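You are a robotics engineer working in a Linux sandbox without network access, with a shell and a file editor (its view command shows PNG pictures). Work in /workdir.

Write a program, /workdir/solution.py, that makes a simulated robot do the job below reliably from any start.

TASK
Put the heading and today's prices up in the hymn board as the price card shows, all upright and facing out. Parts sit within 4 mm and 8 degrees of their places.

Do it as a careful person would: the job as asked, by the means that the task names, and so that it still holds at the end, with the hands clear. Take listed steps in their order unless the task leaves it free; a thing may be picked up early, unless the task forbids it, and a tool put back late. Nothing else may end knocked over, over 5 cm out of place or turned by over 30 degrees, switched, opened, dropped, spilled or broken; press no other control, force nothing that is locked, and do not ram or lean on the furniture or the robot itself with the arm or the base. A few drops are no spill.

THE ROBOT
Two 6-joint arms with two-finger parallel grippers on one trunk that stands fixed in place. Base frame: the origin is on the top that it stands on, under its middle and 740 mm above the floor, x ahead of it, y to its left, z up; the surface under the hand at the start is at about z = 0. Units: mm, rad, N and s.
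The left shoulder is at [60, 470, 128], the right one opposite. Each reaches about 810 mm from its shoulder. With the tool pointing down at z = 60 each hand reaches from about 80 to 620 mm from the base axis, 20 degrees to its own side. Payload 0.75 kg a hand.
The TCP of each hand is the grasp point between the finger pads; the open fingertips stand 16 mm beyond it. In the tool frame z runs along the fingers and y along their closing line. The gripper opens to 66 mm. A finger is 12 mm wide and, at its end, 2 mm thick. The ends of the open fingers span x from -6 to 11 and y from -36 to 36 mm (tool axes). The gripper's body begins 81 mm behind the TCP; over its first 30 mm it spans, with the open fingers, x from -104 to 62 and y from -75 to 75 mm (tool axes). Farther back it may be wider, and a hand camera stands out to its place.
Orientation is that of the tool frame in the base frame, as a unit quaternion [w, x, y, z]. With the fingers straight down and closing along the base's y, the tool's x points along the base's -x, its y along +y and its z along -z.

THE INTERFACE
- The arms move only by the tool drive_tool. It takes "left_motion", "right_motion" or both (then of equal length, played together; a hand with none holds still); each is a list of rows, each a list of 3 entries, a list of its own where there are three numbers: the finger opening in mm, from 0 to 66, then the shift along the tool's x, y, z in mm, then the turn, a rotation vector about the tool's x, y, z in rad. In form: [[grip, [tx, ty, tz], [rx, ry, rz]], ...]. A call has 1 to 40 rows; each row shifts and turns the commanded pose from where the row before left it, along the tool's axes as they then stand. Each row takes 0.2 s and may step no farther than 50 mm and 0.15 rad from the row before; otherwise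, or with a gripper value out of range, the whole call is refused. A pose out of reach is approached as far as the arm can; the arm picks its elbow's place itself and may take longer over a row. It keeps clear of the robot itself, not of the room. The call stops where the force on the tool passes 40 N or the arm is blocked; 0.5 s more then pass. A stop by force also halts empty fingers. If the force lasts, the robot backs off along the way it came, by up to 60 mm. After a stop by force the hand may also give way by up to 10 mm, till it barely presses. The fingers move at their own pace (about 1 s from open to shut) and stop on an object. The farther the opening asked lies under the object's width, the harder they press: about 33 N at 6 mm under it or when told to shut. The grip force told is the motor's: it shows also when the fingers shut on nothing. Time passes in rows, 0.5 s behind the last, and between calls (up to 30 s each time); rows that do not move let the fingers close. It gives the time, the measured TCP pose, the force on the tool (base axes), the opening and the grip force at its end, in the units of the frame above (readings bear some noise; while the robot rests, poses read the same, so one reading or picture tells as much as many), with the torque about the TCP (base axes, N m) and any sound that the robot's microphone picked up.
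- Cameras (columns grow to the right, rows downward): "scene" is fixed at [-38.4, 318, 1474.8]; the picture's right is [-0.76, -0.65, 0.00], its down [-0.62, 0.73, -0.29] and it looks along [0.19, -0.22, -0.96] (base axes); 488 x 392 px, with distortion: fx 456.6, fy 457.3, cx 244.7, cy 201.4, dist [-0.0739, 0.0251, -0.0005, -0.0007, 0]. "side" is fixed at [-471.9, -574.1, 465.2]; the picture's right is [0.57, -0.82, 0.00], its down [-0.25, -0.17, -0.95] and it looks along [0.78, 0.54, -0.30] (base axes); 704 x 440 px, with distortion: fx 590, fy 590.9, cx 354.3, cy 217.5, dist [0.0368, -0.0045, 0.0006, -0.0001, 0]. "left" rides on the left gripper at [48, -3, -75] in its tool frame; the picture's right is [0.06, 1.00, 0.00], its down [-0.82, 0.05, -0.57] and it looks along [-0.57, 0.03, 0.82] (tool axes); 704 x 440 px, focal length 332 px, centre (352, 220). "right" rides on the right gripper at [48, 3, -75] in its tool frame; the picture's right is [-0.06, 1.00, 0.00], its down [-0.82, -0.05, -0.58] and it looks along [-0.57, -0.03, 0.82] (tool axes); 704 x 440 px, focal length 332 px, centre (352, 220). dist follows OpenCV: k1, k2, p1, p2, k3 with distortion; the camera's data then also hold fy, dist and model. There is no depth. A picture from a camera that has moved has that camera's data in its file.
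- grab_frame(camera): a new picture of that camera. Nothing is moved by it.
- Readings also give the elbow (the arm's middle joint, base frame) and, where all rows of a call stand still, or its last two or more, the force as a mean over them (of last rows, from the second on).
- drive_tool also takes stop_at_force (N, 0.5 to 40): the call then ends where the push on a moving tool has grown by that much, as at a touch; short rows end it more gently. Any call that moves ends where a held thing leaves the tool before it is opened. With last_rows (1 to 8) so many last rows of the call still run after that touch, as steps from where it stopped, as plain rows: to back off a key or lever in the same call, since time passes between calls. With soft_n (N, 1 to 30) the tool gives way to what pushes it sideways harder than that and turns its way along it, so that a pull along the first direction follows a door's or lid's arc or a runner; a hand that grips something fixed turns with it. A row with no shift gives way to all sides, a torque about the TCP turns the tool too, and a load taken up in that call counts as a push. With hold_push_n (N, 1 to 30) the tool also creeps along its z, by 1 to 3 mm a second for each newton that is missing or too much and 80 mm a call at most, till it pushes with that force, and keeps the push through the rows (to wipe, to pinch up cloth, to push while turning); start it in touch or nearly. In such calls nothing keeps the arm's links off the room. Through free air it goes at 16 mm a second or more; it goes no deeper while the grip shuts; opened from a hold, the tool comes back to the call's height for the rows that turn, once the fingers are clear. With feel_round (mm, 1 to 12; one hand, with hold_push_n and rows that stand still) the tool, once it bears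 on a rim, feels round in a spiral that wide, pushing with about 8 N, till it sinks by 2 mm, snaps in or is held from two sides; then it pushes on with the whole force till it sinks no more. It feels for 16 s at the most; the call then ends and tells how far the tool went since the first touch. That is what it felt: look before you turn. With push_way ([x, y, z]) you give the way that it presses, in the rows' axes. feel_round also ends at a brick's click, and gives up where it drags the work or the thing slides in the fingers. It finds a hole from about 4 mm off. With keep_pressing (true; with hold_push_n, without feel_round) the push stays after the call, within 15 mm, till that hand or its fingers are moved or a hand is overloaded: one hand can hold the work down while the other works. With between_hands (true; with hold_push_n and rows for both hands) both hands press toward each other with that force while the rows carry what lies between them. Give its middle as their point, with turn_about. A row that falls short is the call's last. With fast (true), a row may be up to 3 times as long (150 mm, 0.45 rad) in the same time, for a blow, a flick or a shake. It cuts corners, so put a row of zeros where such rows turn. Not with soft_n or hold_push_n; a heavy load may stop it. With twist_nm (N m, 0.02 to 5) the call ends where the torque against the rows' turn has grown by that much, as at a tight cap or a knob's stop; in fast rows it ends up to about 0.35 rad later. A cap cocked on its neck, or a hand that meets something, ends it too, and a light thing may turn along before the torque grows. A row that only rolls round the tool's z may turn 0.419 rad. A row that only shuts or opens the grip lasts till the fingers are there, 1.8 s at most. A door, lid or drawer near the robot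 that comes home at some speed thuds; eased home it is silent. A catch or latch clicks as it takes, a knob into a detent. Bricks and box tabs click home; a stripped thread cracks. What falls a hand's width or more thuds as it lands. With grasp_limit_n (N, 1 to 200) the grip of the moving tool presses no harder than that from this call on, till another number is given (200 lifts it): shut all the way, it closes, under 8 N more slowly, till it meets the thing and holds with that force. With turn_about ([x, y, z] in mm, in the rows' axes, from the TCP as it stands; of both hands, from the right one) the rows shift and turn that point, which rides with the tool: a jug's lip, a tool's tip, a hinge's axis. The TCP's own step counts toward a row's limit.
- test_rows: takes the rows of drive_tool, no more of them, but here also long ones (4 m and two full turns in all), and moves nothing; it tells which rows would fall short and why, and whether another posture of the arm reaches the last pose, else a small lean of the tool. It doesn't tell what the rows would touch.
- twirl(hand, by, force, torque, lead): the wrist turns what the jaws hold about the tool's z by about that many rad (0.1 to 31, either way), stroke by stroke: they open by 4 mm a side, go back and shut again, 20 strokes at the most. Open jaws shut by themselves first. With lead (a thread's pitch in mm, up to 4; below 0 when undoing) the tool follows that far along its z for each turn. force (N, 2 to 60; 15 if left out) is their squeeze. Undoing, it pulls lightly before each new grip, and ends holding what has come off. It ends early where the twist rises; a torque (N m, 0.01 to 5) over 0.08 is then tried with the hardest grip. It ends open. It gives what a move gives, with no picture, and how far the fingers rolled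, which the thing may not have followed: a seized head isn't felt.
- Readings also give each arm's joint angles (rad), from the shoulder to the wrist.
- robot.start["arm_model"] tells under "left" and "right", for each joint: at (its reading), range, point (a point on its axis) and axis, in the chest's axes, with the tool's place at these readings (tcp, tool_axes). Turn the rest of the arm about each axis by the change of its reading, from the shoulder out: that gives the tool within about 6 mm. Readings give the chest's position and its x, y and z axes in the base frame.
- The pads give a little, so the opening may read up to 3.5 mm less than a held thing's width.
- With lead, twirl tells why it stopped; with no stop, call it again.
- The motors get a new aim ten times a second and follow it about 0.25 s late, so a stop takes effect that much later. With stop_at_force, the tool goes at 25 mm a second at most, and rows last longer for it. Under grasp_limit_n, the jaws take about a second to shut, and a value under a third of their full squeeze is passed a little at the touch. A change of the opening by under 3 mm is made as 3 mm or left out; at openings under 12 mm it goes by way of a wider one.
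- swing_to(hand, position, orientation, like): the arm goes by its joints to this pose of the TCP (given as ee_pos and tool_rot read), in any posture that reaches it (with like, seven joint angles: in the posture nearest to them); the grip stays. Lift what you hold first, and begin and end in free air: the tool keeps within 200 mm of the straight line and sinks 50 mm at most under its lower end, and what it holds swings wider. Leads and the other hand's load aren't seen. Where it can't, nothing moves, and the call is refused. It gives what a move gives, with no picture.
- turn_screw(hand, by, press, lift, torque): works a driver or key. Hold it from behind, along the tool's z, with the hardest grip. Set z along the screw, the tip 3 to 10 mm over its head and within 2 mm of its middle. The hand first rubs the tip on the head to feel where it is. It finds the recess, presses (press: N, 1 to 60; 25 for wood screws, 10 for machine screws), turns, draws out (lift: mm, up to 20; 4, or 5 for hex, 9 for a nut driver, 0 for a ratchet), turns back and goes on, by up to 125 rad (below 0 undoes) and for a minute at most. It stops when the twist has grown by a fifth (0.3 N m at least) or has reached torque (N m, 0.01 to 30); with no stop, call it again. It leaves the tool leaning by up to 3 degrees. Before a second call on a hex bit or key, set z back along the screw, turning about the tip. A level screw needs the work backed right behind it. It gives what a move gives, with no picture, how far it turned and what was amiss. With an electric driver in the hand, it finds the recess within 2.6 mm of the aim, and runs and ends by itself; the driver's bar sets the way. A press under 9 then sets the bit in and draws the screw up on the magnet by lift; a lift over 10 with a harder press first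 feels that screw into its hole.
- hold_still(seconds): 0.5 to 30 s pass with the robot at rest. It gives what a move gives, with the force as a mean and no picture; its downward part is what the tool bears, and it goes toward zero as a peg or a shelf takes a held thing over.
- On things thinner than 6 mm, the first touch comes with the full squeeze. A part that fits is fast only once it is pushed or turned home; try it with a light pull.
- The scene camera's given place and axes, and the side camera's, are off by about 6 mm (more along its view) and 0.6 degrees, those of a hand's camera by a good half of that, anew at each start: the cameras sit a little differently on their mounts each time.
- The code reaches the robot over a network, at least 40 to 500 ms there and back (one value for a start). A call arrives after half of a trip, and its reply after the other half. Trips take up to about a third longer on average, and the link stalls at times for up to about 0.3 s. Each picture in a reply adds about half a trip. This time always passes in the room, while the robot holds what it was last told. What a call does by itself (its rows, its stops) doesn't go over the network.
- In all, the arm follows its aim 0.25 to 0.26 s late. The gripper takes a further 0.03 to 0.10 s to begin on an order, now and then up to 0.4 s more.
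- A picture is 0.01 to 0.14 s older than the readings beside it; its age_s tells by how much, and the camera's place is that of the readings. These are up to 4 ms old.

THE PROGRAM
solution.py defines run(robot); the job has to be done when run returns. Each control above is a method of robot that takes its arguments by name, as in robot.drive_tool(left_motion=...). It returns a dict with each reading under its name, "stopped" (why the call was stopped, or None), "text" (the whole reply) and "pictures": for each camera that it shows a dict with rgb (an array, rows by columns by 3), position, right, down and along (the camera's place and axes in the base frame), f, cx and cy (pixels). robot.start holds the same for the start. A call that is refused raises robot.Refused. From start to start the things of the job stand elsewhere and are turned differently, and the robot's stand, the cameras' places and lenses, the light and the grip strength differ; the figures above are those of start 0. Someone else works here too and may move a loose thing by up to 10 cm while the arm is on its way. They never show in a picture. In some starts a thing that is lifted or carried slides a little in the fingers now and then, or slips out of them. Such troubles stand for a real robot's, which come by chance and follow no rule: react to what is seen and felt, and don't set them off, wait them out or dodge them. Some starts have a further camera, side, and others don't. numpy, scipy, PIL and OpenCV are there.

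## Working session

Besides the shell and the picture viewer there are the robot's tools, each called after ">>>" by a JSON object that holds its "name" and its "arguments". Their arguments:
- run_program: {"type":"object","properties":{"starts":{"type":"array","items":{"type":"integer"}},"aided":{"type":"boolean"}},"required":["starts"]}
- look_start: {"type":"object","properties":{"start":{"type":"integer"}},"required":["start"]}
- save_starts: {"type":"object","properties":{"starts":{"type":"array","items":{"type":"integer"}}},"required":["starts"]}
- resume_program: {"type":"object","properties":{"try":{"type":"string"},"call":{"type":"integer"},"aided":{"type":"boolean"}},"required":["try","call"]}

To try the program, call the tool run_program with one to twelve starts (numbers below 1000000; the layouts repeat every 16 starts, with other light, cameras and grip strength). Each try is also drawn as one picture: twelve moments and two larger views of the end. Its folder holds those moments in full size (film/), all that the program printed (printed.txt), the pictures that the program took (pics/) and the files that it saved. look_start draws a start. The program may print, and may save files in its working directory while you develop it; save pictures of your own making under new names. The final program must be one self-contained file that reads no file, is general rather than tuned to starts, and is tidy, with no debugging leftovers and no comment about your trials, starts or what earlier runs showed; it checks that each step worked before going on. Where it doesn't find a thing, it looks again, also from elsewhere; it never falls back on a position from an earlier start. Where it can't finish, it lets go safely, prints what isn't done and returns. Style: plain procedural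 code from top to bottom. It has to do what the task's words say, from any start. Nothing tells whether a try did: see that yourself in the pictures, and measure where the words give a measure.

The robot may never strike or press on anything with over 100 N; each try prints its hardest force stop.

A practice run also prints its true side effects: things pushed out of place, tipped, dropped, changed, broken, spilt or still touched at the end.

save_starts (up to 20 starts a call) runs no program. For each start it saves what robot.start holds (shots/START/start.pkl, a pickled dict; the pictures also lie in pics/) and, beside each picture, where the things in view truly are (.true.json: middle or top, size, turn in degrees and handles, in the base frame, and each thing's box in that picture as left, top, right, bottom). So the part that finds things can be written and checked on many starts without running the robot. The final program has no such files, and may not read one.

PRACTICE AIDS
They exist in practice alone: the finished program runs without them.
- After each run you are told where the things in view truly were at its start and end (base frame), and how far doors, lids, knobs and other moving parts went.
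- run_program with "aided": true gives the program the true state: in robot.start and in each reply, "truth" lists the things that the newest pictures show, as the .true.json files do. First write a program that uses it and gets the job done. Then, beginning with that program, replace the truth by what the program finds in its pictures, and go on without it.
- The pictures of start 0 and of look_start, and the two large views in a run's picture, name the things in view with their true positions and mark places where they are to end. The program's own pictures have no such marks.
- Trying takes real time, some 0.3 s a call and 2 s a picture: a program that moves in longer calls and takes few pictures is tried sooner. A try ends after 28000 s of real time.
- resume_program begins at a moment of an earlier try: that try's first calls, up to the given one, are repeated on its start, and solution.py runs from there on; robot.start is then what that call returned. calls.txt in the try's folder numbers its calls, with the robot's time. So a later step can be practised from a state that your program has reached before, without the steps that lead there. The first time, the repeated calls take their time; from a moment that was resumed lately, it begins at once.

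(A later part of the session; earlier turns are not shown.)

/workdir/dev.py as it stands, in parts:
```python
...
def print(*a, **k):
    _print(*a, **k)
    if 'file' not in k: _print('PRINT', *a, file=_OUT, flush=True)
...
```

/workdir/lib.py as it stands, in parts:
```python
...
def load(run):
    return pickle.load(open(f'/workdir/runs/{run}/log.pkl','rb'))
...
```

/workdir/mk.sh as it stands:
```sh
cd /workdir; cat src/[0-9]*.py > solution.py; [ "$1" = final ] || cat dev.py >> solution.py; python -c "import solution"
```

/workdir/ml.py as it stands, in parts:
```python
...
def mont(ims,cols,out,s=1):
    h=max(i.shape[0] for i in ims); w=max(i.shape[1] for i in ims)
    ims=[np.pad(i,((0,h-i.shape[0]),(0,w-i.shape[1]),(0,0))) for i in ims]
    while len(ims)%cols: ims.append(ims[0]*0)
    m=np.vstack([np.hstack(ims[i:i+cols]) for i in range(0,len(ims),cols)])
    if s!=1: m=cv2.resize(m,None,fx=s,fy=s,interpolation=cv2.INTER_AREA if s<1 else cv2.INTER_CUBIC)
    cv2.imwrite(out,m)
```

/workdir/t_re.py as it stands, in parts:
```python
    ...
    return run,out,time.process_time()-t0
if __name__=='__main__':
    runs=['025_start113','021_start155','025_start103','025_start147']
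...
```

```bash
cd /workdir && cat src/5_survey.py
```

```text
# ---------------------------------------------------------------- looking round

def hand_turn(azimuth, tilt):
    """A hand pointing down, its camera on the front side of a thing or turned from there, leaning back by tilt."""
    down = pose_from([0, 0, 0], np.c_[[0, -1, 0], [-1, 0, 0], [0, 0, -1]])
    return pose(turn=[0, 0, np.radians(azimuth)]) @ down @ pose(turn=[0, -np.radians(tilt), 0])


def view_pose(arm, frame, azimuth, elevation, distance):
    """The tool's pose at which its camera sees a frame's origin above the fingertips."""
    aim = arm.lens[:3, 3] + distance * np.array([-np.sin(np.radians(17)), 0, np.cos(np.radians(17))])
    return frame @ hand_turn(azimuth, 73 - elevation) @ pose(-aim)


def park(job, arm, outside=False):
    """Take an arm out of the way, beside its shoulder. It first rises from what it is close to."""
    if clearance(obstacles(job, arm), carried_points(arm), tool_pose(arm)) < 7:
        glide(job, arm, [pose([0, 0, 30]) @ tool_pose(arm)], 3, False)
    (x, y, z), azimuth = ((20, 700, 330), -80) if outside else ((15, 235, 290), 80)
    travel(job, arm, pose([x, arm.side * y, z]) @ hand_turn(90 + arm.side * azimuth, 12))


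def find_things(job):
    """Clear the scene camera's view and find all things in it."""
    for arm in job.arms:
        raised, reached = joints_for(arm, pose([0, 0, 35]) @ arm.read, arm.joints)
        swing(job, arm, raised if reached else arm.joints - [0, 0.07, 0, 0, 0, 0])
    look_round(job, afresh=True)
    missing = [thing.name for thing in job.things]
    for outside in (False, True, False):
        for arm in job.arms:
            park(job, arm, outside)
        found = look_round(job, afresh=True)
        missing = [name for name in missing if name not in found]
        if not missing:
            return
    raise Trouble("the scene camera doesn't show the " + " or the ".join(missing))


def look_from(job, arm, frame, views, skip=0):
    """A shot from the first of these views of a frame that the arm can go to; after failures, from a later one."""
    room, points = obstacles(job, arm), carried_points(arm)
    targets = [view_pose(arm, frame, *view) for view in views]
    targets = [target for target in targets if clearance(room, points, target) > 25 and joints_for(arm, target)[1]]
    skip = 2 * (skip + job.failures)
    for target in targets[skip:] + targets[:skip]:
        with suppress(NoWay):
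            travel(job, arm, target, [25])
            return take_shot(job, arm)
    raise NoWay(f"the {arm.hand} arm has no way to a good view")


def learn_arm(job, arm):
    """Calibrate an arm and its camera on the board."""
    frame = thing_pose(job.board, arm.state) @ pose([-arm.side * 70, -20, 90])
    shots = []
    for azimuth, elevations in ((90, (58, 50, 42)), (55, (55, 48, 40)), (75, (42, 35)), (105, (50, 42)), (35, (55, 45))):
        with suppress(NoWay):
            shots.append(look_from(job, arm, frame, grid([-arm.side * azimuth], elevations, [300, 270, 240, 330])))
        if len(shots) >= 3 and calibrate_camera(arm, shots):
            break
    else:
        raise Trouble(f"the {arm.hand} camera doesn't show the fingers")
    if job.board.name in look_round(job):
        raise Trouble("the board has been moved")
    if sum(track(job.board, arm, shot, 60) for shot in shots) < 2:
        raise Trouble(f"the {arm.hand} camera doesn't show the board")


FACE_VIEWS = sorted(grid([0, -20, 20, -40, 40, -55, 55], [52, 60, 68, 75], [210, 260]).tolist(),
                    key=lambda view: view[2] / np.cos(np.radians(view[0])) / np.cos(np.radians(view[1])))
WATCH_VIEWS = sorted(grid([25, 35, 45, 55, 65], [25, 35, 45, 55], [300, 340]).tolist(),
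                     key=lambda view: view[2] ** 2 / np.cos(np.radians(view[0])) / np.cos(np.radians(view[1])) ** 2)
CARD_VIEWS = grid([0, 20, -20, 40, -40], [50, 60, 40, 68], [280, 320, 240])


def locate(job, arm, thing, shot):
    """Follow a thing in a shot, with a search round its place where that is needed."""
    if thing.name not in arm.seen:
        found = thing.name not in look_round(job) and track(thing, arm, shot, 60)
    else:
        found = track(thing, arm, shot) or (thing.name not in look_round(job) and track(thing, arm, shot, 20))
    if not found:
        raise Trouble(f"the {thing.name} isn't where it was")


def sight(job, arm, thing):
    """Look at a thing from afar, unless the arm's camera has seen it where it stands."""
    if thing.name not in arm.seen:
        frame = thing_pose(thing, arm.state) @ pose([0, 0, 90 if thing is job.board else 40])
        views = grid(-arm.side * np.array([60, 30, 90, 0]), [55, 65, 45], [290, 250, 210])
        locate(job, arm, thing, look_from(job, arm, frame, views))


def read_rack(job, arm, rack):
    """Look at the faces of the plates in a rack, row by row from the back."""
    for slot in rack.slots:
        slot.writing = None
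    for slot in sorted(rack.slots, key=lambda slot: (-slot.frame[1, 3], abs(slot.frame[0, 3]))):
        for attempt in range(4):
            if slot.writing is not None:
                break
            frame = thing_pose(rack, arm.state) @ slot.frame @ pose([0, 0, 38])
            shot = look_from(job, arm, frame, FACE_VIEWS, attempt)
            locate(job, arm, rack, shot)
            for other in rack.slots:
                if other.writing is None and other.frame[1, 3] == slot.frame[1, 3]:
                    other.writing = face_writing(rack, other, arm, shot)


def read_card(job, arm):
    """Note with each of the board's price slots what the card shows for it."""
    for row, (low, high) in enumerate(CARD_ROWS):
        slots = job.board.slots[3 * row:3 * row + 3]
        for attempt in range(4):
            frame = thing_pose(job.card, arm.state) @ pose(on_card(-15, (low + high) / 2 + 20))
            shot = look_from(job, arm, frame, CARD_VIEWS, attempt)
            locate(job, arm, job.card, shot)
            for column, slot in enumerate(slots):
                slot.wanted = cell_writing(job.card, row, column, arm, shot)
            if all(slot.wanted is not None for slot in slots):
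                break
        else:
            raise Trouble("the price card can't be read")


def choose_plates(job, arm, rack):
    """Pairs of a plate in the rack and its slot in the board, from the lowest row up."""
    if job.failures:
        read_card(job, job.arms[1])
    read_rack(job, arm, rack)
    kinds = {source.kind for source in rack.slots}
    slots = [slot for slot in job.board.slots if slot.kind in kinds]
    cost = np.array([[mismatch(source, slot) for source in rack.slots] for slot in slots])
    pairs = [(rack.slots[j], slots[i]) for i, j in zip(*linear_sum_assignment(cost)) if cost[i, j] < 1]
    if len(pairs) < len(slots) and job.failures < RETRIES:
        raise Trouble(f"the {rack.name} doesn't show all that the card asks for")
    return pairs
```

```bash
cd /workdir && cat src/6_task.py
```

```text
# ---------------------------------------------------------------- taking and placing plates

def slot_pose(arm, thing, slot, up=0.0):
    return thing_pose(thing, arm.state) @ slot.frame @ pose([0, 0, up])


def over_slot(arm, thing, slot, up, along=0.0, back=0.0, tipped=False):
    """A plate's pose with its lower corner on the camera's side so far from the end of a slot's mouth."""
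    corner = np.array([-arm.side * PLATE_SIZE[slot.kind][0] / 2, 0, 0])
    tip = -arm.side * tipped * np.radians(TIP[slot.kind])
    return slot_pose(arm, thing, slot, SLOT_DEPTH) @ pose(corner + [-arm.side * along, back, up], [0, tip, 0]) @ pose(-corner)


def overlap(kind, grasp):
    """How far the fingertips reach down over a plate, and so how far it can slide in them."""
    return PLATE_SIZE[kind][1] - grasp[2, 3] + 16


def hovering(arm, thing, slot, grasp):
    """The tool's pose at which a plate is above a slot, however far it has slid."""
    return over_slot(arm, thing, slot, overlap(slot.kind, grasp) + 4, 0, -8) @ grasp


def choose_grasp(job, arm, rack, source, slot):
    """The tool's pose on a plate's top edge: deep, with room and a bent elbow both at the rack and at the board."""
    room, best, most = obstacles(job, arm, source), None, -np.inf
    for depth, tilt in grid(GRIP_DEPTHS[source.kind], range(-15, 50, 5)):
        grasp = pose([0, 0, PLATE_SIZE[source.kind][1] - depth]) @ hand_turn(-arm.side * 90, tilt)
        at_rack = [slot_pose(arm, rack, source, up) @ grasp for up in (-2, depth + 23, depth + 58)]
        at_board = [slot_pose(arm, job.board, slot, -2) @ grasp, hovering(arm, job.board, slot, grasp)]
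        at_board += [over_slot(arm, job.board, slot, up, tipped=True) @ grasp for up in (-8, 18)]
        postures = [joints_for(arm, tool) for tool in at_rack + at_board]
        space = min(clearance(room, hand_points(opening), tool)
                    for opening, tools in ((AJAR, at_rack), (LOOSE, at_board)) for tool in tools)
        stretch = max(0, 1.0 - min(joints[2] for joints, _ in postures))
        worth = min(space, 6) + min(space, 14) / 4 - 15 * stretch - abs(tilt - 3) / 15 + depth / 5
        if space > 2 and all(reached for _, reached in postures) and worth > most:
            best, most = grasp, worth
    if best is None:
        raise Trouble("it is out of reach")
    return best


def settle(job, arm, target, points, tolerance):
    """Close in on a pose till these points of the tool are near enough to their places, anew from above where it sticks."""
    for attempt in range(7):
        if attempt in (2, 4, 6):
            glide(job, arm, [pose([0, 0, 8]) @ target], free=False)
        glide(job, arm, [target])
        miss = (apply(tool_pose(arm), points) - apply(target, points)) * [1, 1, 0.4]
        miss = np.linalg.norm(miss, axis=1).max()
        if miss < tolerance * (1 + attempt / 8):
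            break
    if miss > 4 * tolerance:
        raise Trouble(f"the {arm.hand} hand doesn't get to its place")


def let_go(job, arm):
    rise = overlap(arm.held, inv(arm.in_hand)) + 17
    arm.held = None
    set_grip(job, arm, LOOSE)
    glide(job, arm, [pose([0, 0, rise]) @ tool_pose(arm)])
    set_grip(job, arm, WIDE)


def pick(job, arm, rack, source, slot):
    """Take a plate out of the rack, held so that it can go into a slot of the board."""
    look_round(job)
    sight(job, arm, job.board)
    sight(job, arm, rack)
    grasp = choose_grasp(job, arm, rack, source, slot)
    clear = overlap(source.kind, grasp)
    travel(job, arm, slot_pose(arm, rack, source, clear + 34) @ grasp)
    if not track(rack, arm, take_shot(job, arm)):
        frame = slot_pose(arm, rack, source, 30)
        locate(job, arm, rack, look_from(job, arm, frame, grid([0, -30, 30, -60, 60], [60, 70], [220, 260])))
        travel(job, arm, slot_pose(arm, rack, source, clear + 34) @ grasp)
    set_grip(job, arm, AJAR)
    glide(job, arm, [slot_pose(arm, rack, source, clear + 7) @ grasp])
    settle(job, arm, slot_pose(arm, rack, source) @ grasp, np.zeros((1, 3)), 1.0)
    track(rack, arm, take_shot(job, arm))
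    set_grip(job, arm, 0)
    shift = difference(grasp, inv(slot_pose(arm, rack, source)) @ tool_pose(arm))
    arm.held, arm.in_hand = source.kind, inv(grasp @ pose(shift[:3] * [1, 0, 1], shift[3:] * [0, 1, 0]))
    if not 1.5 < arm.opening < 9:
        let_go(job, arm)
        raise Trouble("the fingers didn't get it")
    source.filled = False
    glide(job, arm, [pose([0, 0, up]) @ tool_pose(arm) for up in (18, 40)], 5, False)


def lower_corners(arm):
    half = PLATE_SIZE[arm.held][0] / 2
    return apply(arm.in_hand, [[-arm.side * half, 0, 0], [arm.side * half, 0, 0]])


def tool_in_board(job, arm):
    return inv(thing_pose(job.board, arm.state)) @ tool_pose(arm)


def watch_slot(job, watcher, slot):
    """Set the free hand's camera on a slot of the board."""
    sight(job, watcher, job.board)
    views = [(-watcher.side * azimuth, elevation, distance) for azimuth, elevation, distance in WATCH_VIEWS]
    locate(job, watcher, job.board, look_from(job, watcher, slot_pose(watcher, job.board, slot, 55), views))


def watch_plate(job, arm, slot, expected):
    """Where the other hand's camera sees the plate for a slot, in the board's frame, or None."""
    watcher = other_arm(job, arm)
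    shot = take_shot(job, watcher)
    camera = camera_in(job.board, watcher, shot, watcher.state)
    for part in hand_parts(arm.opening):
        shot = masked(shot, camera, apply(tool_in_board(job, arm), part))
    track(job.board, watcher, masked(shot, camera, apply(expected, PLATES[slot.kind].points)))
    return find_plate(slot.writing.lines, shot, camera_in(job.board, watcher, shot, watcher.state), expected,
                      job.board.solids + plates_in(job.board, slot))


def watch_held(job, arm, slot):
    """Find where the held plate is, and so how it lies in the fingers."""
    plate = watch_plate(job, arm, slot, tool_in_board(job, arm) @ arm.in_hand)
    if plate is None:
        raise Trouble("the other hand's camera doesn't show the plate")
    arm.in_hand = inv(tool_in_board(job, arm)) @ plate
    return plate


def is_seated(slot, plate):
    if plate is None:
        return False
    off = difference(slot.frame, plate)
    return abs(off[0]) < 3.5 and abs(off[2]) < 3 and abs(off[4]) < np.radians(3.5)


def lower_in(job, arm, thing, slot, back):
    """Dip a corner of the held plate into a slot, draw it to the slot's end, right it and press it home."""
    settle(job, arm, over_slot(arm, thing, slot, 4, -5, back, True) @ inv(arm.in_hand), lower_corners(arm), 0.8)
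    for up, along, tipped in ((-7, -5, True), (-7, 2, True), (-8, 2, False),
                              (-SLOT_DEPTH - 3, 0, False), (-SLOT_DEPTH, 0, False)):
        glide(job, arm, [over_slot(arm, thing, slot, up, along, back, tipped) @ inv(arm.in_hand)], 2, False)


def insert(job, arm, slot, back):
    """Try to seat the held plate in a slot of the board, aiming so far behind its middle."""
    travel(job, arm, hovering(arm, job.board, slot, inv(arm.in_hand)))
    locate(job, arm, job.board, take_shot(job, arm))
    watch_held(job, arm, slot)
    glide(job, arm, [over_slot(arm, job.board, slot, 12, -5, back, True) @ inv(arm.in_hand)])
    locate(job, arm, job.board, take_shot(job, arm))
    lower_in(job, arm, job.board, slot, back)
    if is_seated(slot, watch_held(job, arm, slot)):
        return True
    glide(job, arm, [pose([0, 0, 25]) @ tool_pose(arm)], 3, False)
    return False


def place(job, arm, slot):
    """Seat the held plate in a slot of the board."""
    look_round(job)
    sight(job, arm, job.board)
    watch_slot(job, other_arm(job, arm), slot)
    if not any(insert(job, arm, slot, back) for back in (0, 0, 1.2, -1.2)):
        raise Trouble("the plate doesn't go into its slot")
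    slot.filled = True


def put_back(job, arm, rack, source):
    """Stand the held plate where it came from."""
    sight(job, arm, rack)
    travel(job, arm, hovering(arm, rack, source, inv(arm.in_hand)))
    track(rack, arm, take_shot(job, arm))
    lower_in(job, arm, rack, source, 0)
    source.filled = True


def set_down(job, arm):
    """Leave a plate that can go nowhere else on the table, under the parked hand."""
    height = apply(tool_pose(arm), lower_corners(arm))[:, 2].min()
    glide(job, arm, [pose([0, 0, 2 - height]) @ tool_pose(arm)], free=False)
    let_go(job, arm)


def look_into(job, arm, thing, slot):
    """The pose of a slot's plate where a look shows it in that slot, else None."""
    slot.filled = True
    sight(job, arm, thing)
    for attempt in range(2):
        shot = look_from(job, arm, slot_pose(arm, thing, slot, 38), FACE_VIEWS, attempt)
        camera = camera_in(thing, arm, shot, arm.state)
        locate(job, arm, thing, masked(shot, camera, apply(slot.frame, PLATES[slot.kind].points)))
        plate = find_plate(slot.writing.lines, shot, camera_in(thing, arm, shot, arm.state), slot.frame,
                           thing.solids + plates_in(thing, slot))
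        if plate is not None:
            return plate
    slot.filled = False
    return None


# ---------------------------------------------------------------- the job

def regroup(job, arm):
    """Draw back and look at everything afresh."""
    look_round(job)
    for each in (other_arm(job, arm), arm):
        park(job, each, outside=job.failures == 2)
        if not each.held:
            set_grip(job, each, WIDE)
        each.seen.clear()
        each.covariance += np.diag(np.r_[np.multiply(JOINT_ERRORS, 0.3), np.zeros(3), np.tile([12, 12, 0.04], 4)] ** 2)
    look_round(job, afresh=True)


def persist(step, job, arm, *arguments):
    """Do a step, with a fresh look after each failure."""
    for failures in range(RETRIES + 1):
        job.failures = failures
        try:
            if failures:
                regroup(job, arm)
            return step(job, arm, *arguments)
        except Astray:
            raise
        except (Trouble, job.robot.Refused) as trouble:
            print(f"{step.__name__}: {trouble}")
    raise Trouble(f"{step.__name__} failed again and again")


def put_up(job, arm, rack, source, slot):
    """Bring a plate into its slot of the board. Where that goes wrong, see where it is and take it anew."""
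    slot.writing = source.writing
    for _ in range(3):
        try:
            persist(pick, job, arm, rack, source, slot)
            persist(place, job, arm, slot)
            let_go(job, arm)
            if is_seated(slot, watch_plate(job, arm, slot, slot.frame)):
                return True
        except Trouble as trouble:
            print(trouble)
        if arm.held:
            persist(put_back, job, arm, rack, source)
            let_go(job, arm)
        persist(regroup, job, arm)
        if is_seated(slot, persist(look_into, job, arm, job.board, slot)):
            return True
        if slot.filled:
            rack, source = job.board, slot
        elif persist(look_into, job, arm, rack, source) is None:
            break
    return False


def fill_board(job):
    """The digits first, then the slats, and last the heading, which would stand in the hands' way."""
    left, right = job.arms
    find_things(job)
    persist(learn_arm, job, left)
    park(job, left)
    persist(learn_arm, job, right)
    persist(read_card, job, right)
    for arm, rack in ((right, job.tiles), (left, job.slats)):
        park(job, other_arm(job, arm))
        for source, slot in persist(choose_plates, job, arm, rack):
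            slot.done = put_up(job, arm, rack, source, slot)


def run(robot):
    job = new_job(robot)
    try:
        fill_board(job)
    except (Trouble, robot.Refused) as trouble:
        print(trouble)
    for arm in job.arms:
        with suppress(Trouble, robot.Refused):
            park(job, arm)
            if arm.held:
                set_down(job, arm)
    missing = [name for name, slot in zip(SLOT_NAMES, job.board.slots) if not slot.done]
    print("Not done: " + ", ".join(missing) if missing else "The heading and all prices are up.")
```

```bash
cd /workdir && cat dev_collect.py dev_drop.py && cat lib.py ml.py ed.py && ls runs/028_start123
```

```text
DROP_WAY = (45, 130)
_k, _j = _RNG.integers(1, 4), _RNG.integers(7, 9)
_DROP['plan'] = {_k, _k + 3, _j, _j + 2}
_DATA = []
def put_up(job, arm, rack, source, slot):
    slot.writing = source.writing
    try:
        persist(pick, job, arm, rack, source, slot)
        persist(place, job, arm, slot)
        let_go(job, arm)
        return True
    except Astray:
        pass
    set_grip(job, arm, WIDE)
    park(job, other_arm(job, arm))
    middle = (slot_pose(arm, rack, source)[:2, 3] * 2 + tool_pose(arm)[:2, 3]) / 3
    away = middle - arm.points[0, :2]
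    frame = pose([*middle, 25], [0, 0, np.arctan2(-away[0], away[1])])
    views = []; T = {}
    for azimuth in (0, -70, 70, 140, -140):
        with suppress(NoWay):
            shot = look_from(job, arm, frame, grid(azimuth + np.array([0, 20, -20]), [60, 68, 52], [300, 260]))
            ok = track(rack, arm, shot)
            views.append(dict(png=cv2.imencode('.png', shot.picture['rgb'])[1], picture={k: v for k, v in shot.picture.items() if k != 'rgb'}, camera=camera_in(rack, arm, shot, arm.state), joints=shot.joints, ok=ok, azimuth=azimuth))
            T.update({t['name'] + ('' if 'five' not in t['name'] else str(np.round(np.array(t['centre']) / 20))): t for t in _TRUTH['now']})
    _DATA.append(dict(job=_snap(job), arm=int(arm.side < 0), rack=1 if rack is job.slats else 2, views=views, truth=list(T.values()), slot=[s is slot for s in job.board.slots].index(True), centre=apply(inv(thing_pose(rack, arm.state)), frame[:3, 3])))
    _pickle.dump(_DATA, open('drops.pkl', 'wb'))
    return False

# ---- dev only: induced drops
_RNG = np.random.default_rng()
_DROP = dict(plan=set(), n=0, at=None, slots=[])
def _dplan(r, m, job, arm, rack, source, slot):
    if not any(slot is s for s in _DROP['slots']):
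        _DROP['slots'].append(slot)
        _DROP['at'] = _RNG.uniform(*DROP_WAY) if len(_DROP['slots']) in _DROP['plan'] else None
        _DROP['way'] = 0
_wrap('choose_grasp', _dplan)
_send0 = send
def send(job, arm, commands):
    if not arm.held or _DROP['at'] is None:
        return _send0(job, arm, commands)
    ways = _DROP['way'] + np.cumsum([np.linalg.norm(a[:3, 3] - b[:3, 3]) for a, b in zip([arm.command] + commands, commands)])
    if ways[-1] < _DROP['at']:
        _DROP['way'] = ways[-1]
        return _send0(job, arm, commands)
    k = int(np.argmax(ways >= _DROP['at'])); _p('PRINT DROP', arm.held, 'way %.0f' % _DROP['at']); _DROP['at'] = None
    rows = []
    for i, command in enumerate((commands + commands[-1:] * 4)[:k + 4]):
        step = difference(arm.command, command); arm.command = command
        rows.append([13.0 if i >= k else 0.0, step[:3].tolist(), step[3:].tolist()])
    note_motion(job, job.robot.drive_tool(**{arm.hand + '_motion': rows[-40:]}))
    _send0(job, arm, [arm.command] * 2)
import glob as _g
exec(''.join(open(f).read() for f in sorted(_g.glob('/workdir/src/[0-9]*.py'))))
import pickle,json,time
from ml import mont
np.set_printoptions(linewidth=200,suppress=True,precision=2)
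def things(i):
    T={}
    for f in _g.glob(f'/workdir/shots/{i}/pics/*.true.json'):
        for t in json.load(open(f))['things']: T[t['name']]=t
    return T
def truth_places(T):
    f=lambda t:np.array([*t['centre'][:2],np.radians(t['yaw'])])
    o=[f(T['hymn board']),f(T['doughnut slat']),f(T['number zero tile'])]
    if 'price card' in T: c=f(T['price card']); c[:2]+=(rot([0,0,c[2]])@[0,-96.5,0])[:2]; o.append(c)
    return o
def overlay(job,thing,arm,shot,s=1):
    im=cv2.resize(shot.picture['rgb'][:,:,::-1],None,fx=s,fy=s,interpolation=cv2.INTER_CUBIC).copy()
    e=thing_edges(thing,arm,shot,camera_in(thing,arm,shot,arm.state)); off,f=edge_offsets(shot.red,e,2)
    for x,o,ok,sg in zip(e.pixels,off,f,e.signed): cv2.circle(im,tuple(int(v) for v in((x+.5)*s-.5)*16),14,((0,255,0) if sg else (255,255,0)) if ok and abs(o)<1.5 else (0,0,255),-1,cv2.LINE_AA,4)
    return im
def load(run):
    return pickle.load(open(f'/workdir/runs/{run}/log.pkl','rb'))
def restore(l):
    import copy
    job=SimpleNamespace(**copy.deepcopy(l['before'])); arm=job.arms[l['arm']]; th=job.things[l['thing']]
    p=dict(l['picture'],rgb=cv2.imdecode(l['png'],1))
    arm.joints=l['joints']; return job,th,arm,new_shot(arm,p)
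def show(run,ks,cols=2,out='/workdir/v/m.png',s=1):
    L=load(run); ims=[]
    for k in ks:
        job,th,arm,shot=restore(L[k]); arm.state=L[k]['state']; im=overlay(job,th,arm,shot); cv2.putText(im,str(k),(5,430),0,.7,(255,255,255),2); ims.append(im)
    mont(ims,cols,out,s)
def held_img(l,in_hand=None,x0=250,x1=450,s=1.4):
    job,th,arm,shot=restore(l)
    im=cv2.resize(np.uint8(255*(shot.picture['rgb'][:,:,::-1]/255)**.6),None,fx=s,fy=s)
    cam=inv(l['in_hand'] if in_hand is None else in_hand)@eye_pose(arm,arm.state)
    e=edge_points(shot.picture,cam,silhouette(PLATES[arm.held],cam[:3,3],1)); e=only(e,sample(shot.free,e.pixels)>.9); off,f=edge_offsets(shot.red,e,2)
    for x,o,ok in zip(e.pixels,off,f): cv2.circle(im,tuple(int(v) for v in((x+.5)*s-.5)*16),20,(0,255,0) if ok and abs(o)<1.5 else (0,0,255),-1,cv2.LINE_AA,4)
    return im[:,int(x0*s):int(x1*s)].copy()
def plate_shot(l):
    job=SimpleNamespace(**l['before']); p=dict(l['picture'],rgb=cv2.imdecode(l['png'],1))
    shot=new_shot(job.arms[0],p); shot.free=cv2.imdecode(l['free'],0).astype(float); return job,shot
def plate_img(l,found=None,s=3,label=''):
    job,shot=plate_shot(l); P=found if found is not None else l['found'] if l['found'] is not None else l['expected']
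    cam=inv(P)@l['camera']; tp=inv(P)
    e=visible_edges(shot,cam,l['lines'],[moved(b,tp) for b in l['others']],[])
    im=np.uint8(255*(shot.picture['rgb'][:,:,::-1]/255)**.7); im[...,0]=np.where(shot.free<.5,np.minimum(255,im[...,0].astype(int)+40),im[...,0])
    im=cv2.resize(im,None,fx=s,fy=s,interpolation=cv2.INTER_CUBIC)
    off,f=edge_offsets(shot.red,e,2) if len(e.pixels) else ([],[])
    for x,o,ok in zip(e.pixels,off,f): cv2.circle(im,tuple(int(v) for v in((x+.5)*s-.5)*16),24,(0,255,0) if ok and abs(o)<1.5 else (0,0,255),-1,cv2.LINE_AA,4)
    c=project(shot.picture,cam,[0,0,35])*s; w={'tile':52,'slat':104,'heading':104}[l['kind']]*s; h=62*s
    im=cv2.getRectSubPix(im,(2*w,2*h),(float(c[0]),float(c[1])))
    cv2.putText(im,label,(4,18),0,.6,(255,255,0),2); return im
def plates(run,ks=None,s=2,W=1880,out='/workdir/v/m.png'):
    L=load(run); ims=[plate_img(l,s=s,label='%d%s'%(k,'' if l['found'] is not None else ' X')) for k,l in enumerate(L) if l['thing']<0 and (ks is None or k in ks)]
    rows=[[]]
    for im in ims:
        if sum(i.shape[1] for i in rows[-1])+im.shape[1]>W: rows.append([])
        rows[-1].append(im)
    cv2.imwrite(out,np.vstack([np.pad(np.hstack(r),((0,0),(0,W-sum(i.shape[1] for i in r)),(0,0))) for r in rows]))
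import cv2,numpy as np,pickle,sys
def mont(ims,cols,out,s=1):
    h=max(i.shape[0] for i in ims); w=max(i.shape[1] for i in ims)
    ims=[np.pad(i,((0,h-i.shape[0]),(0,w-i.shape[1]),(0,0))) for i in ims]
    while len(ims)%cols: ims.append(ims[0]*0)
    m=np.vstack([np.hstack(ims[i:i+cols]) for i in range(0,len(ims),cols)])
    if s!=1: m=cv2.resize(m,None,fx=s,fy=s,interpolation=cv2.INTER_AREA if s<1 else cv2.INTER_CUBIC)
    cv2.imwrite(out,m)
def sub(p,pairs):
    s=open(p).read()
    for a,b in pairs:
        assert a in s,(p,a)
        s=s.replace(a,b)
    open(p,'w').write(s)
calls.txt
dev.txt
drops.pkl
film
film.png
log.pkl
pics
printed.txt
solution.py
```

```bash
cd /workdir && cat dev.py && cat rep2.py
```

```text
# ================= development hooks
import pickle as _pickle, time as _time, traceback as _tb
np.set_printoptions(linewidth=200, suppress=True, precision=1)
_LOG = []
_FITS = []
_OUT = open('dev.txt', 'w')
def _p(*a):
    print(*a, file=_OUT, flush=True)
def _snap(job):
    import copy
    return copy.deepcopy({k: v for k, v in vars(job).items() if k != 'robot'})
def _wrap(name, after, before=None):
    inner = globals()[name]
    def outer(*a, **k):
        memo = before(*a, **k) if before else None
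        r = inner(*a, **k)
        after(r, memo, *a, **k)
        return r
    globals()[name] = outer
_wrap('fit_edges', lambda r, m, *a, **k: _FITS.append(r))
def _tb4(thing, arm, shot, span=0):
    _FITS.clear()
    return camera_in(thing, arm, shot, arm.state) @ inv(eye_pose(arm, arm.state)), _snap(_JOB[0])
def _taf(r, m, thing, arm, shot, span=0):
    f = max(_FITS, key=lambda e: e.count * e.share ** 3)
    after = camera_in(thing, arm, shot, arm.state) @ inv(eye_pose(arm, arm.state))
    job = _JOB[0]
    ok, enc = cv2.imencode('.png', shot.picture['rgb'])
    _p('  track#%d' % len(_LOG), arm.hand, thing.name, span, r, 'share %.2f n %d sur %.1f' % (f.share, f.count, getattr(f, 'surprise', -1)), 'at', after[:3, 3], 'jump', after[:3, 3] - m[0][:3, 3], np.degrees(turn_of(after[:3, :3] @ m[0][:3, :3].T)))
    if arm.held: _p('   ', _truth_rel(job, arm))
    _LOG.append(dict(before=m[1], state=arm.state.copy(), thing=[t.name for t in job.things].index(thing.name), arm=int(arm.side < 0), png=enc, picture={k: v for k, v in shot.picture.items() if k != 'rgb'}, joints=shot.joints, opening=getattr(shot, 'opening', arm.opening), ok=r, truth=_TRUTH.get('now')))
_wrap('track', _taf, _tb4)
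_wrap('calibrate_camera', lambda r, m, arm, shots: _p('calib', arm.hand, r, arm.eye[:3, 3] - arm.lens[:3, 3], len(shots), '%.2f' % _FITS[-1].share, arm.lens[:3, 3]))
_SC = []
_wrap('scan', lambda r, m, *a: _SC.append(r[0]))
_wrap('find_in_scene', lambda r, m, thing, p, f, anywhere: (r is not None or _SC[-1] > _SC[-2] + .03) and _p('scene', thing.name, None if r is None else r * [1, 1, 57.3], '%.2f %.2f' % tuple(_SC[-2:]), 'call', _CALLS[0]))
_SEEN = {}
def _watch(T):
    for t in T:
        if t['name'] in ('hymn board', 'number rack', 'slat rack', 'price card'):
            o = _SEEN.get(t['name'], t)
            if np.linalg.norm(np.subtract(o['centre'], t['centre'])) > 8: _p('MOVED', t['name'], o['centre'], o['yaw'], t['centre'], t['yaw'], 'call', _CALLS[0])
            _SEEN[t['name']] = t
_print = print
def print(*a, **k):
    _print(*a, **k)
    if 'file' not in k: _print('PRINT', *a, file=_OUT, flush=True)
def _daf(r, m, job, arm, path, free=True):
    _p('    drive', arm.hand, len(path), 'miss mm', forward(arm, arm.joints)[:3, 3] - forward(arm, path[-1])[:3, 3], 'mrad', 1000 * (arm.joints - path[-1]), 'way', arm.way.astype(int), 'F', _FORCE.get(arm.hand), 'op', arm.opening, 'call', _CALLS[0])
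_wrap('drive', _daf)
_wrap('swing', lambda r, m, job, arm, j: _p('    swing', arm.hand, 'moved', arm.read[:3, 3] - m, 'mrad', 1000 * (arm.joints - j), 'way', arm.way.astype(int)), lambda job, arm, j: arm.read[:3, 3].copy())
_wrap('route', lambda r, m, job, arm, *a, **k: _p('    route', r is not None, '%.1fs' % (_time.process_time() - m)) if r is None or _time.process_time() - m > 1.5 else 0, lambda *a, **k: _time.process_time())
_wrap('choose_grasp', lambda r, m, job, arm, rack, source, slot: _p('== PLATE', source.kind, source.frame[:2, 3], '->', slot.frame[:3, 3], 'tilt %.0f depth %.0f' % (np.degrees(np.arccos(-r[2, 2])), PLATE_SIZE[source.kind][1] - r[2, 3]), 'call', _CALLS[0]))
def _truth_rel(job, arm):
    T = _TRUTH.get('now') or []
    b = [t for t in T if t['name'] == 'hymn board']
    if b: _TRUTH['board'] = b[0]
    b = _TRUTH.get('board')
    if not b or not arm.held: return ''
    B = pose([*b['centre'][:2], 0], [0, 0, np.radians(b['yaw'])])
    est = inv(thing_pose(job.board, arm.state)) @ tool_pose(arm) @ arm.in_hand @ pose([0, 0, PLATE_SIZE[arm.held][1] / 2])
    c = [(np.linalg.norm(apply(inv(B), t['centre']) - est[:3, 3]), k) for k, t in enumerate(T)]
    d, k = min(c)
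    return 'HELD %s true-est %s yaw %.0f tilt %s' % (T[k]['name'], apply(inv(B), T[k]['centre']) - est[:3, 3], T[k]['yaw'] - b['yaw'] - np.degrees(turn_of(est[:3, :3])[2]), T[k].get('tilt')) if d < 25 else 'HELD not seen'
def note(what, job, arm, slot):
    c = apply(inv(slot_pose(arm, job.board, slot)) @ tool_pose(arm), lower_corners(arm)) - [[-arm.side * PLATE_SIZE[arm.held][0] / 2, 0, SLOT_DEPTH], [arm.side * PLATE_SIZE[arm.held][0] / 2, 0, SLOT_DEPTH]]
    _p('   NOTE', what, c[0], c[1], 'F', thing_pose(job.board, arm.state)[:3, :3].T @ _FORCE[arm.hand])
def _fh4(*a):
    _FITS.clear()
    return _snap(_JOB[0])
def _true_plate(expected, kind):
    T = _TRUTH.get('now') or []
    b = [t for t in T if t['name'] == 'hymn board']
    if b: _TRUTH['board'] = b[0]
    b = _TRUTH.get('board')
    if not b: return ''
    B = pose([*b['centre'][:2], 0], [0, 0, np.radians(b['yaw'])])
    est = apply(expected, [0, 0, PLATE_SIZE[kind][1] / 2])
    d, k = min((np.linalg.norm(apply(inv(B), t['centre']) - est), k) for k, t in enumerate(T))
    return '%s true-est %s tilt %s/%.1f' % (T[k]['name'], apply(inv(B), T[k]['centre']) - est, T[k].get('tilt'), np.degrees(np.arccos(expected[2, 2]))) if d < 30 else 'not seen'
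_KIND = [None]
_wrap('watch_plate', lambda *a: 0, lambda job, arm, slot, e: _KIND.__setitem__(0, slot.kind))
def _fhaf(r, m, lines, shot, camera, expected, others):
    kind = _KIND[0]
    f = max(_FITS, key=lambda e: e.count * e.share ** 2); job = _JOB[0]
    ok, enc = cv2.imencode('.png', shot.picture['rgb'])
    _p('  plate#%d' % len(_LOG), r is not None, 'share %.2f n %d' % (f.share, f.count), f.change[[0, 2]], '%.1f' % np.degrees(f.change[4]), _true_plate(expected if r is None else r, kind))
    _LOG.append(dict(before=m, thing=-1, kind=kind, lines=lines, camera=camera, expected=expected, others=others, found=r, free=cv2.imencode('.png', np.uint8(shot.free))[1], png=enc, picture={k: v for k, v in shot.picture.items() if k != 'rgb'}, truth=_TRUTH.get('now')))
_wrap('find_plate', _fhaf, _fh4)
_CALLS = [0]
_FORCE = {}
_STEP = [None, None, 0]
_wrap('lower_in', lambda *a: _STEP.__setitem__(0, None), lambda job, arm, thing, slot, back: _STEP.__setitem__(slice(0, 3), [thing, slot, 0]))
def _gaf(r, m, job, arm, targets, step=10, free=True):
    if _STEP[0] is job.board and step == 2 and arm.held:
        note(['corner', 'end', 'upright', 'down', 'relax'][_STEP[2]], job, arm, _STEP[1]); _STEP[2] += 1
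_wrap('glide', _gaf)
_wrap('linear_sum_assignment', lambda r, m, cost: _p('MATCH', ' '.join('%d:%.2f/%.2f' % (j, cost[i, j], min(c for k, c in enumerate(cost[i]) if k != j and (len(cost) < 6 or {k, j} != {0, 7}))) for i, j in zip(*r))))
_wrap('look_into', lambda r, m, job, arm, thing, slot: _p('PRINT look_into', thing.name, None if r is None else difference(slot.frame, r)), lambda job, arm, thing, slot: _KIND.__setitem__(0, slot.kind))
_wrap('settle', lambda r, m, job, arm, target, points, tol: _p('   SETTLE', arm.held, _CALLS[0] - m, '%.2f' % (np.linalg.norm((apply(tool_pose(arm), points) - apply(target, points)) * [1, 1, 0.4], axis=1).max() / tol)), lambda *a: _CALLS[0])
_JOB = []
_wrap('new_job', lambda r, m, *a: _JOB.append(r))
_TRUTH = {}
class _Robot:
    def __init__(self, robot):
        self._r = robot; self.start = robot.start; self.Refused = robot.Refused
    def __getattr__(self, name):
        def call(**k):
            _CALLS[0] += 1
            try: r = getattr(self._r, name)(**k)
            except self.Refused as e:
                _p('    !! REFUSED', name, _CALLS[0], e, k if name == 'swing_to' else ''); raise
            extra = [l for l in r.get('text', '').split('\n') if not l.startswith(('left', 'right', 'time_s', 'chest', 'truth', 'head'))]
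            if r.get('stopped') or (extra and name != 'grab_frame'): _p('    !!', name, _CALLS[0], r.get('stopped'), extra)
            _FORCE.update({h: np.array(r[h + '_wrist_force']) for h in ('left', 'right') if h + '_wrist_force' in r})
            t = r.get('truth')
            if t: _TRUTH['now'] = t['things'] if isinstance(t, dict) else t; _watch(_TRUTH['now'])
            return r
        return call
_run = run
def run(robot):
    try:
        _run(_Robot(robot))
    except Exception:
        _p(_tb.format_exc()); print(_tb.format_exc()[-200:])
    _p('cpu', _time.process_time())
    _pickle.dump(_LOG, open('log.pkl', 'wb'))
import sys,re,glob,numpy as np
def num(s): return np.array([float(x) for x in re.findall(r'-?\d+\.?\d*',s)])
for d in sorted(glob.glob('runs/%s*'%sys.argv[1])):
    out=[]; n=0; slides=[]; C=[]; D=[]
    for l in open(d+'/dev.txt'):
        l=l.strip()
        if l.startswith('== PLATE'): n+=1; first=True; ins=0
        elif l.startswith('plate#'):
            m=re.match(r'plate#(\d+) (\w+) share (\S+) n (\d+) \[(.*?)\] (\S+) (.*)',l)
            e=re.search(r'true-est \[(.*?)\]',l); e=num(e[1]) if e else np.zeros(3); c=num(m[5])
            if first and (abs(c).max()>2.5 or abs(float(m[6]))>3): slides.append('%.0f,%.0f,%.0f°'%(c[0],c[1],float(m[6])))
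            first=False
            if m[2]!='True' or float(m[3])<.8 or abs(e).max()>2: out.append('p%d #%s %s %s n%s e%s'%(n,m[1],m[2],m[3],m[4],e))
        elif l.startswith('NOTE'):
            w=l.split()[1]; v=num(l)
            if w=='corner': C.append(v[:3]); ins+=1
            if w=='down':
                D.append(v[8])
                if ins>1 or max(v[2],v[5])>-11: out.append('p%d ins%d C%s D%s'%(n,ins,C[-1],v[[1,2,5,8]]))
        elif 'all prices are up' in l: pass
        elif l.startswith('seated'):
            if 'False' in l: out.append('p%d NOT SEATED'%n)
        elif 'head pan' not in l and l.startswith(('PRINT','MOVED','!!','Traceback','calib left False','calib right False')) or (l.startswith('track') and ' False ' in l) or (l.startswith('scene') and 'None' not in l and num(l)[-1]>30):
            out.append('p%d '%n+l[:100])
    C=np.array(C).reshape(-1,3)
    print('##',d[5:],n,'slides',slides,'Cv %.1f Cz %.0f..%.0f F%.0f'%(abs(C[:,1]).max(),C[:,2].min(),C[:,2].max(),max(D)) if len(D) else '')
    for o in out[:int(sys.argv[2]) if len(sys.argv)>2 else 12]: print('   ',o)
```

```bash
cd /workdir && cat > t_d0.py <<'E'
from lib import *
import sys
def drops(pat='028'):
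    D=[]
    for f in sorted(_g.glob(f'runs/{pat}*/drops.pkl')):
        for d in pickle.load(open(f,'rb')):
            d['run']=f.split('/')[1]; D.append(d)
    return D
import glob as _g
if __name__=='__main__':
    D=drops()
    print(len(D))
    ims=[]
    for k,d in enumerate(D):
        print(k,d['run'],d['arm'],d['slot'],[(v['azimuth'],v['ok']) for v in d['views']])
        if d['views']:
            im=cv2.imdecode(d['views'][0]['png'],1)[:,:,::-1].copy(); cv2.putText(im,str(k),(5,30),0,1,(255,255,255),2); ims.append(im[:380,100:604])
    mont(ims[:12],4,'v/m.png',.9); mont(ims[12:],4,'v/m2.png',.9)
E
python t_d0.py
```

```text
23
0 028_start123 1 2 [(0, True), (-70, True), (70, True), (140, True), (-140, True)]
1 028_start123 1 7 [(0, True), (-70, True), (70, True), (140, True), (-140, True)]
2 028_start123 0 3 [(0, True), (-70, True), (70, True), (140, True), (-140, True)]
3 028_start123 0 9 [(0, True), (-70, True), (70, True), (140, True), (-140, True)]
4 028_start124 1 4 [(0, True), (-70, True), (70, True), (140, True), (-140, True)]
5 028_start124 1 8 [(0, True), (-70, True), (70, True), (140, True), (-140, True)]
6 028_start124 0 3 [(0, True), (-70, True), (70, True), (140, True), (-140, True)]
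7 028_start124 0 9 [(0, True), (-70, True), (70, True), (140, True), (-140, True)]
8 028_start125 1 2 [(0, True), (-70, True), (70, True), (140, True), (-140, True)]
9 028_start125 1 7 [(0, True), (-70, True), (70, True), (140, True), (-140, True)]
10 028_start125 0 3 [(0, True), (-70, True), (70, True), (140, True), (-140, True)]
11 028_start125 0 9 [(0, False), (-70, True), (70, True), (140, True), (-140, True)]
12 028_start127 1 2 [(0, True), (-70, True), (70, True), (140, True), (-140, True)]
13 028_start127 1 7 [(0, True), (-70, True), (70, True), (140, True), (-140, True)]
14 028_start127 0 3 [(0, True), (-70, True), (70, True), (140, True), (-140, True)]
15 028_start128 1 4 [(0, True), (-70, True), (70, True), (140, True), (-140, True)]
16 028_start128 1 8 [(0, True), (-70, True), (70, True), (140, True), (-140, True)]
17 028_start128 0 0 [(0, True), (-70, True), (70, True), (140, True), (-140, True)]
18 028_start128 0 6 [(0, False), (-70, True), (70, True), (140, False), (-140, False)]
19 028_start129 1 2 [(0, True), (-70, True), (70, True), (140, True), (-140, True)]
20 028_start129 1 7 [(0, True), (70, True), (140, True), (-140, True)]
21 028_start129 0 3 [(0, True), (-70, True), (70, True), (140, True), (-140, True)]
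22 028_start129 0 9 [(0, True), (-70, True), (70, True), (140, True), (-140, True)]
```

View /workdir/v/m.png

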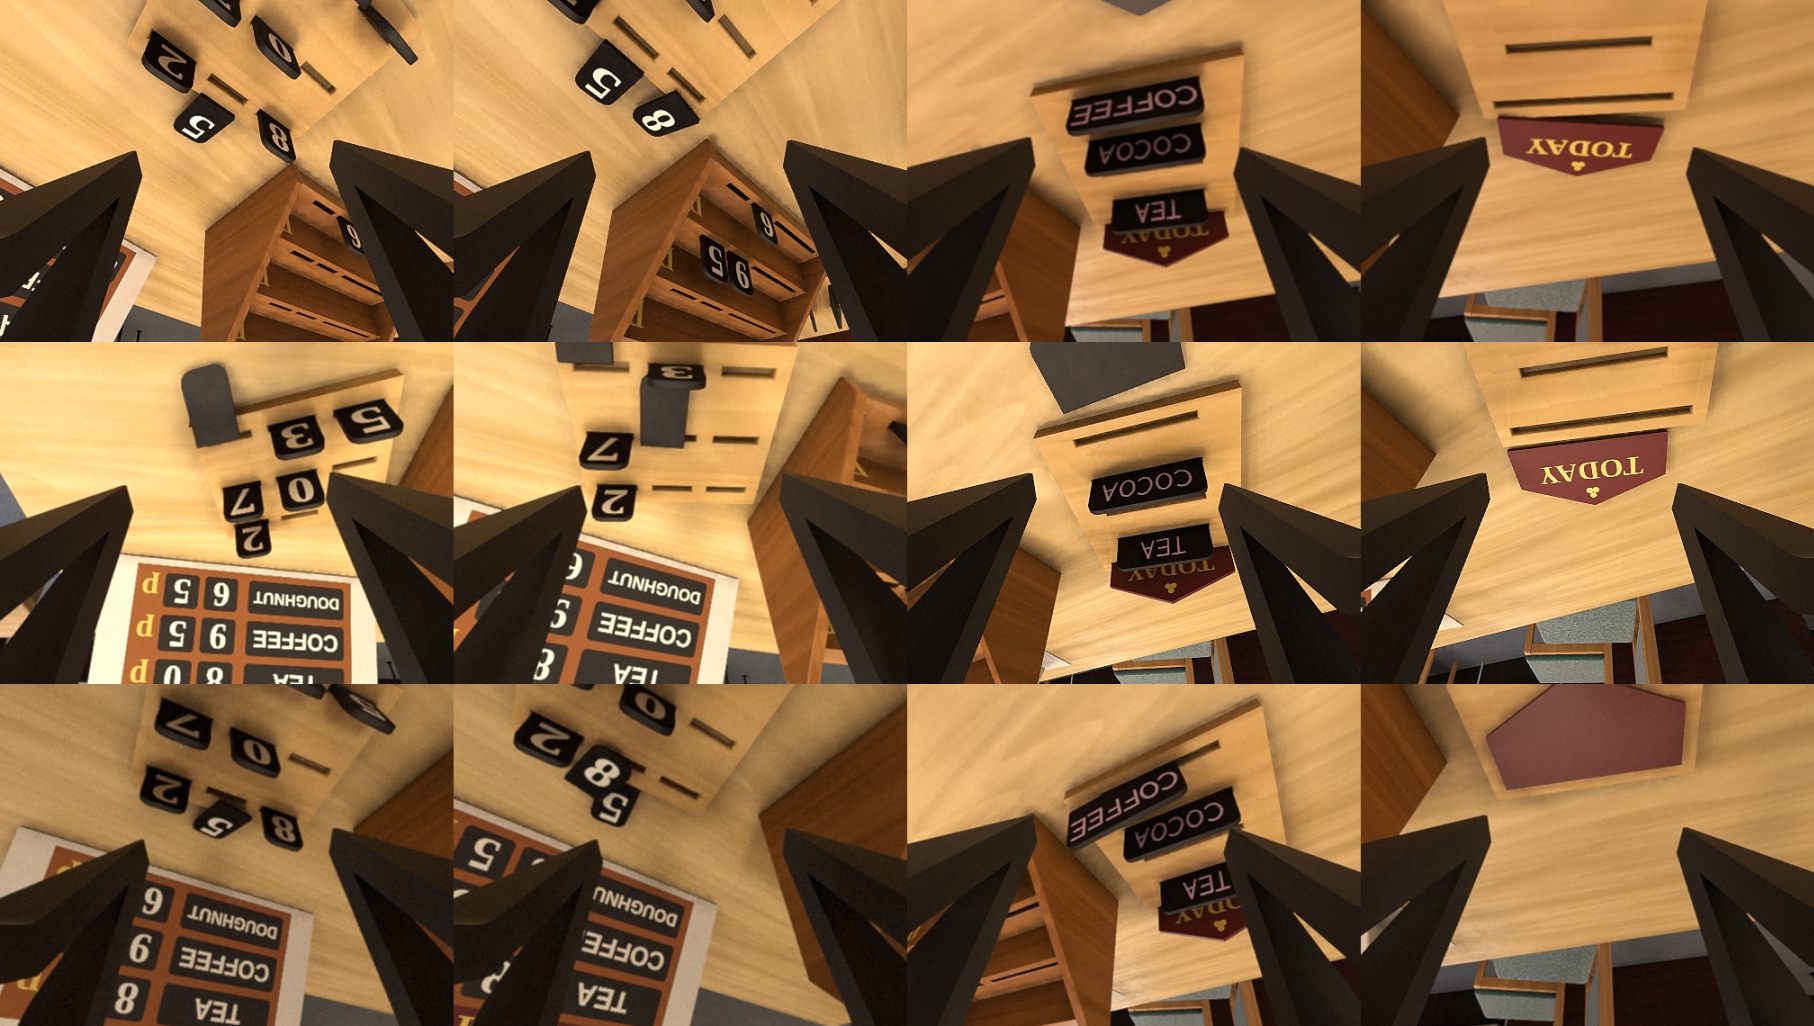

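View /workdir/v/m2.png

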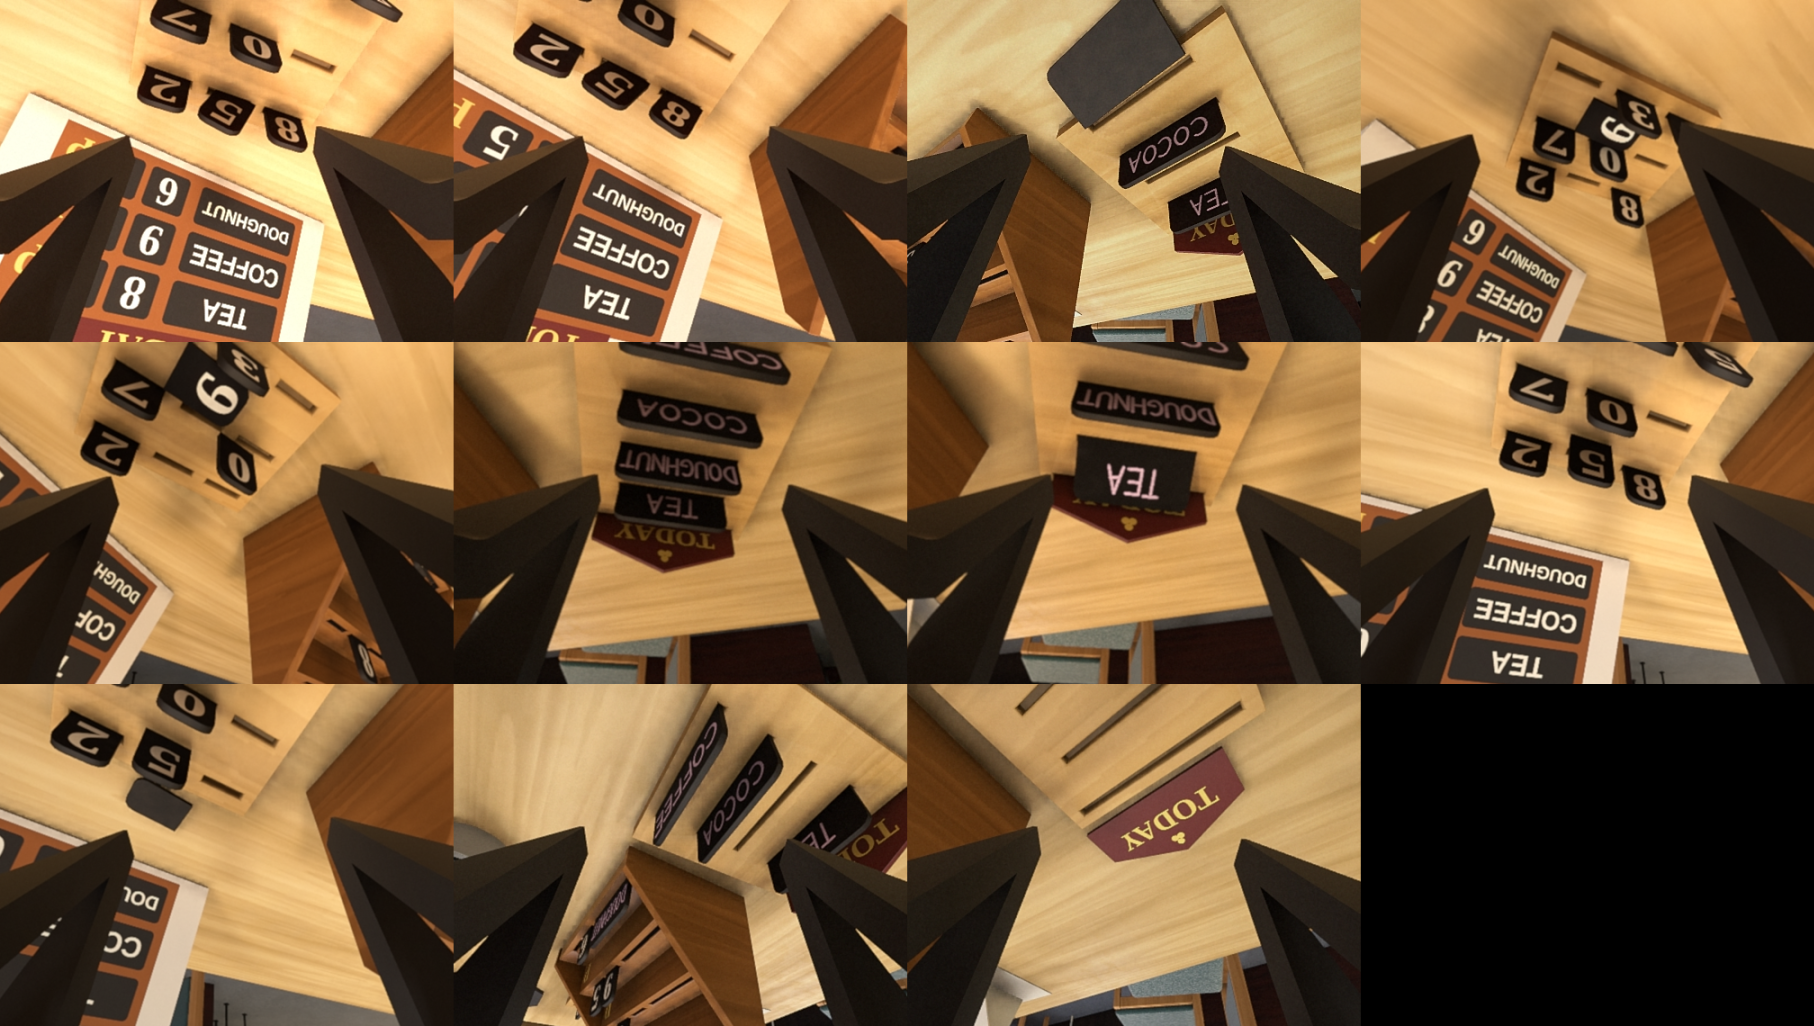

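```bash
cd /workdir && sh mk.sh final && wc -l solution.py && grep -n "truth\|pickle\|open(" solution.py
```

```text
1425 solution.py
```

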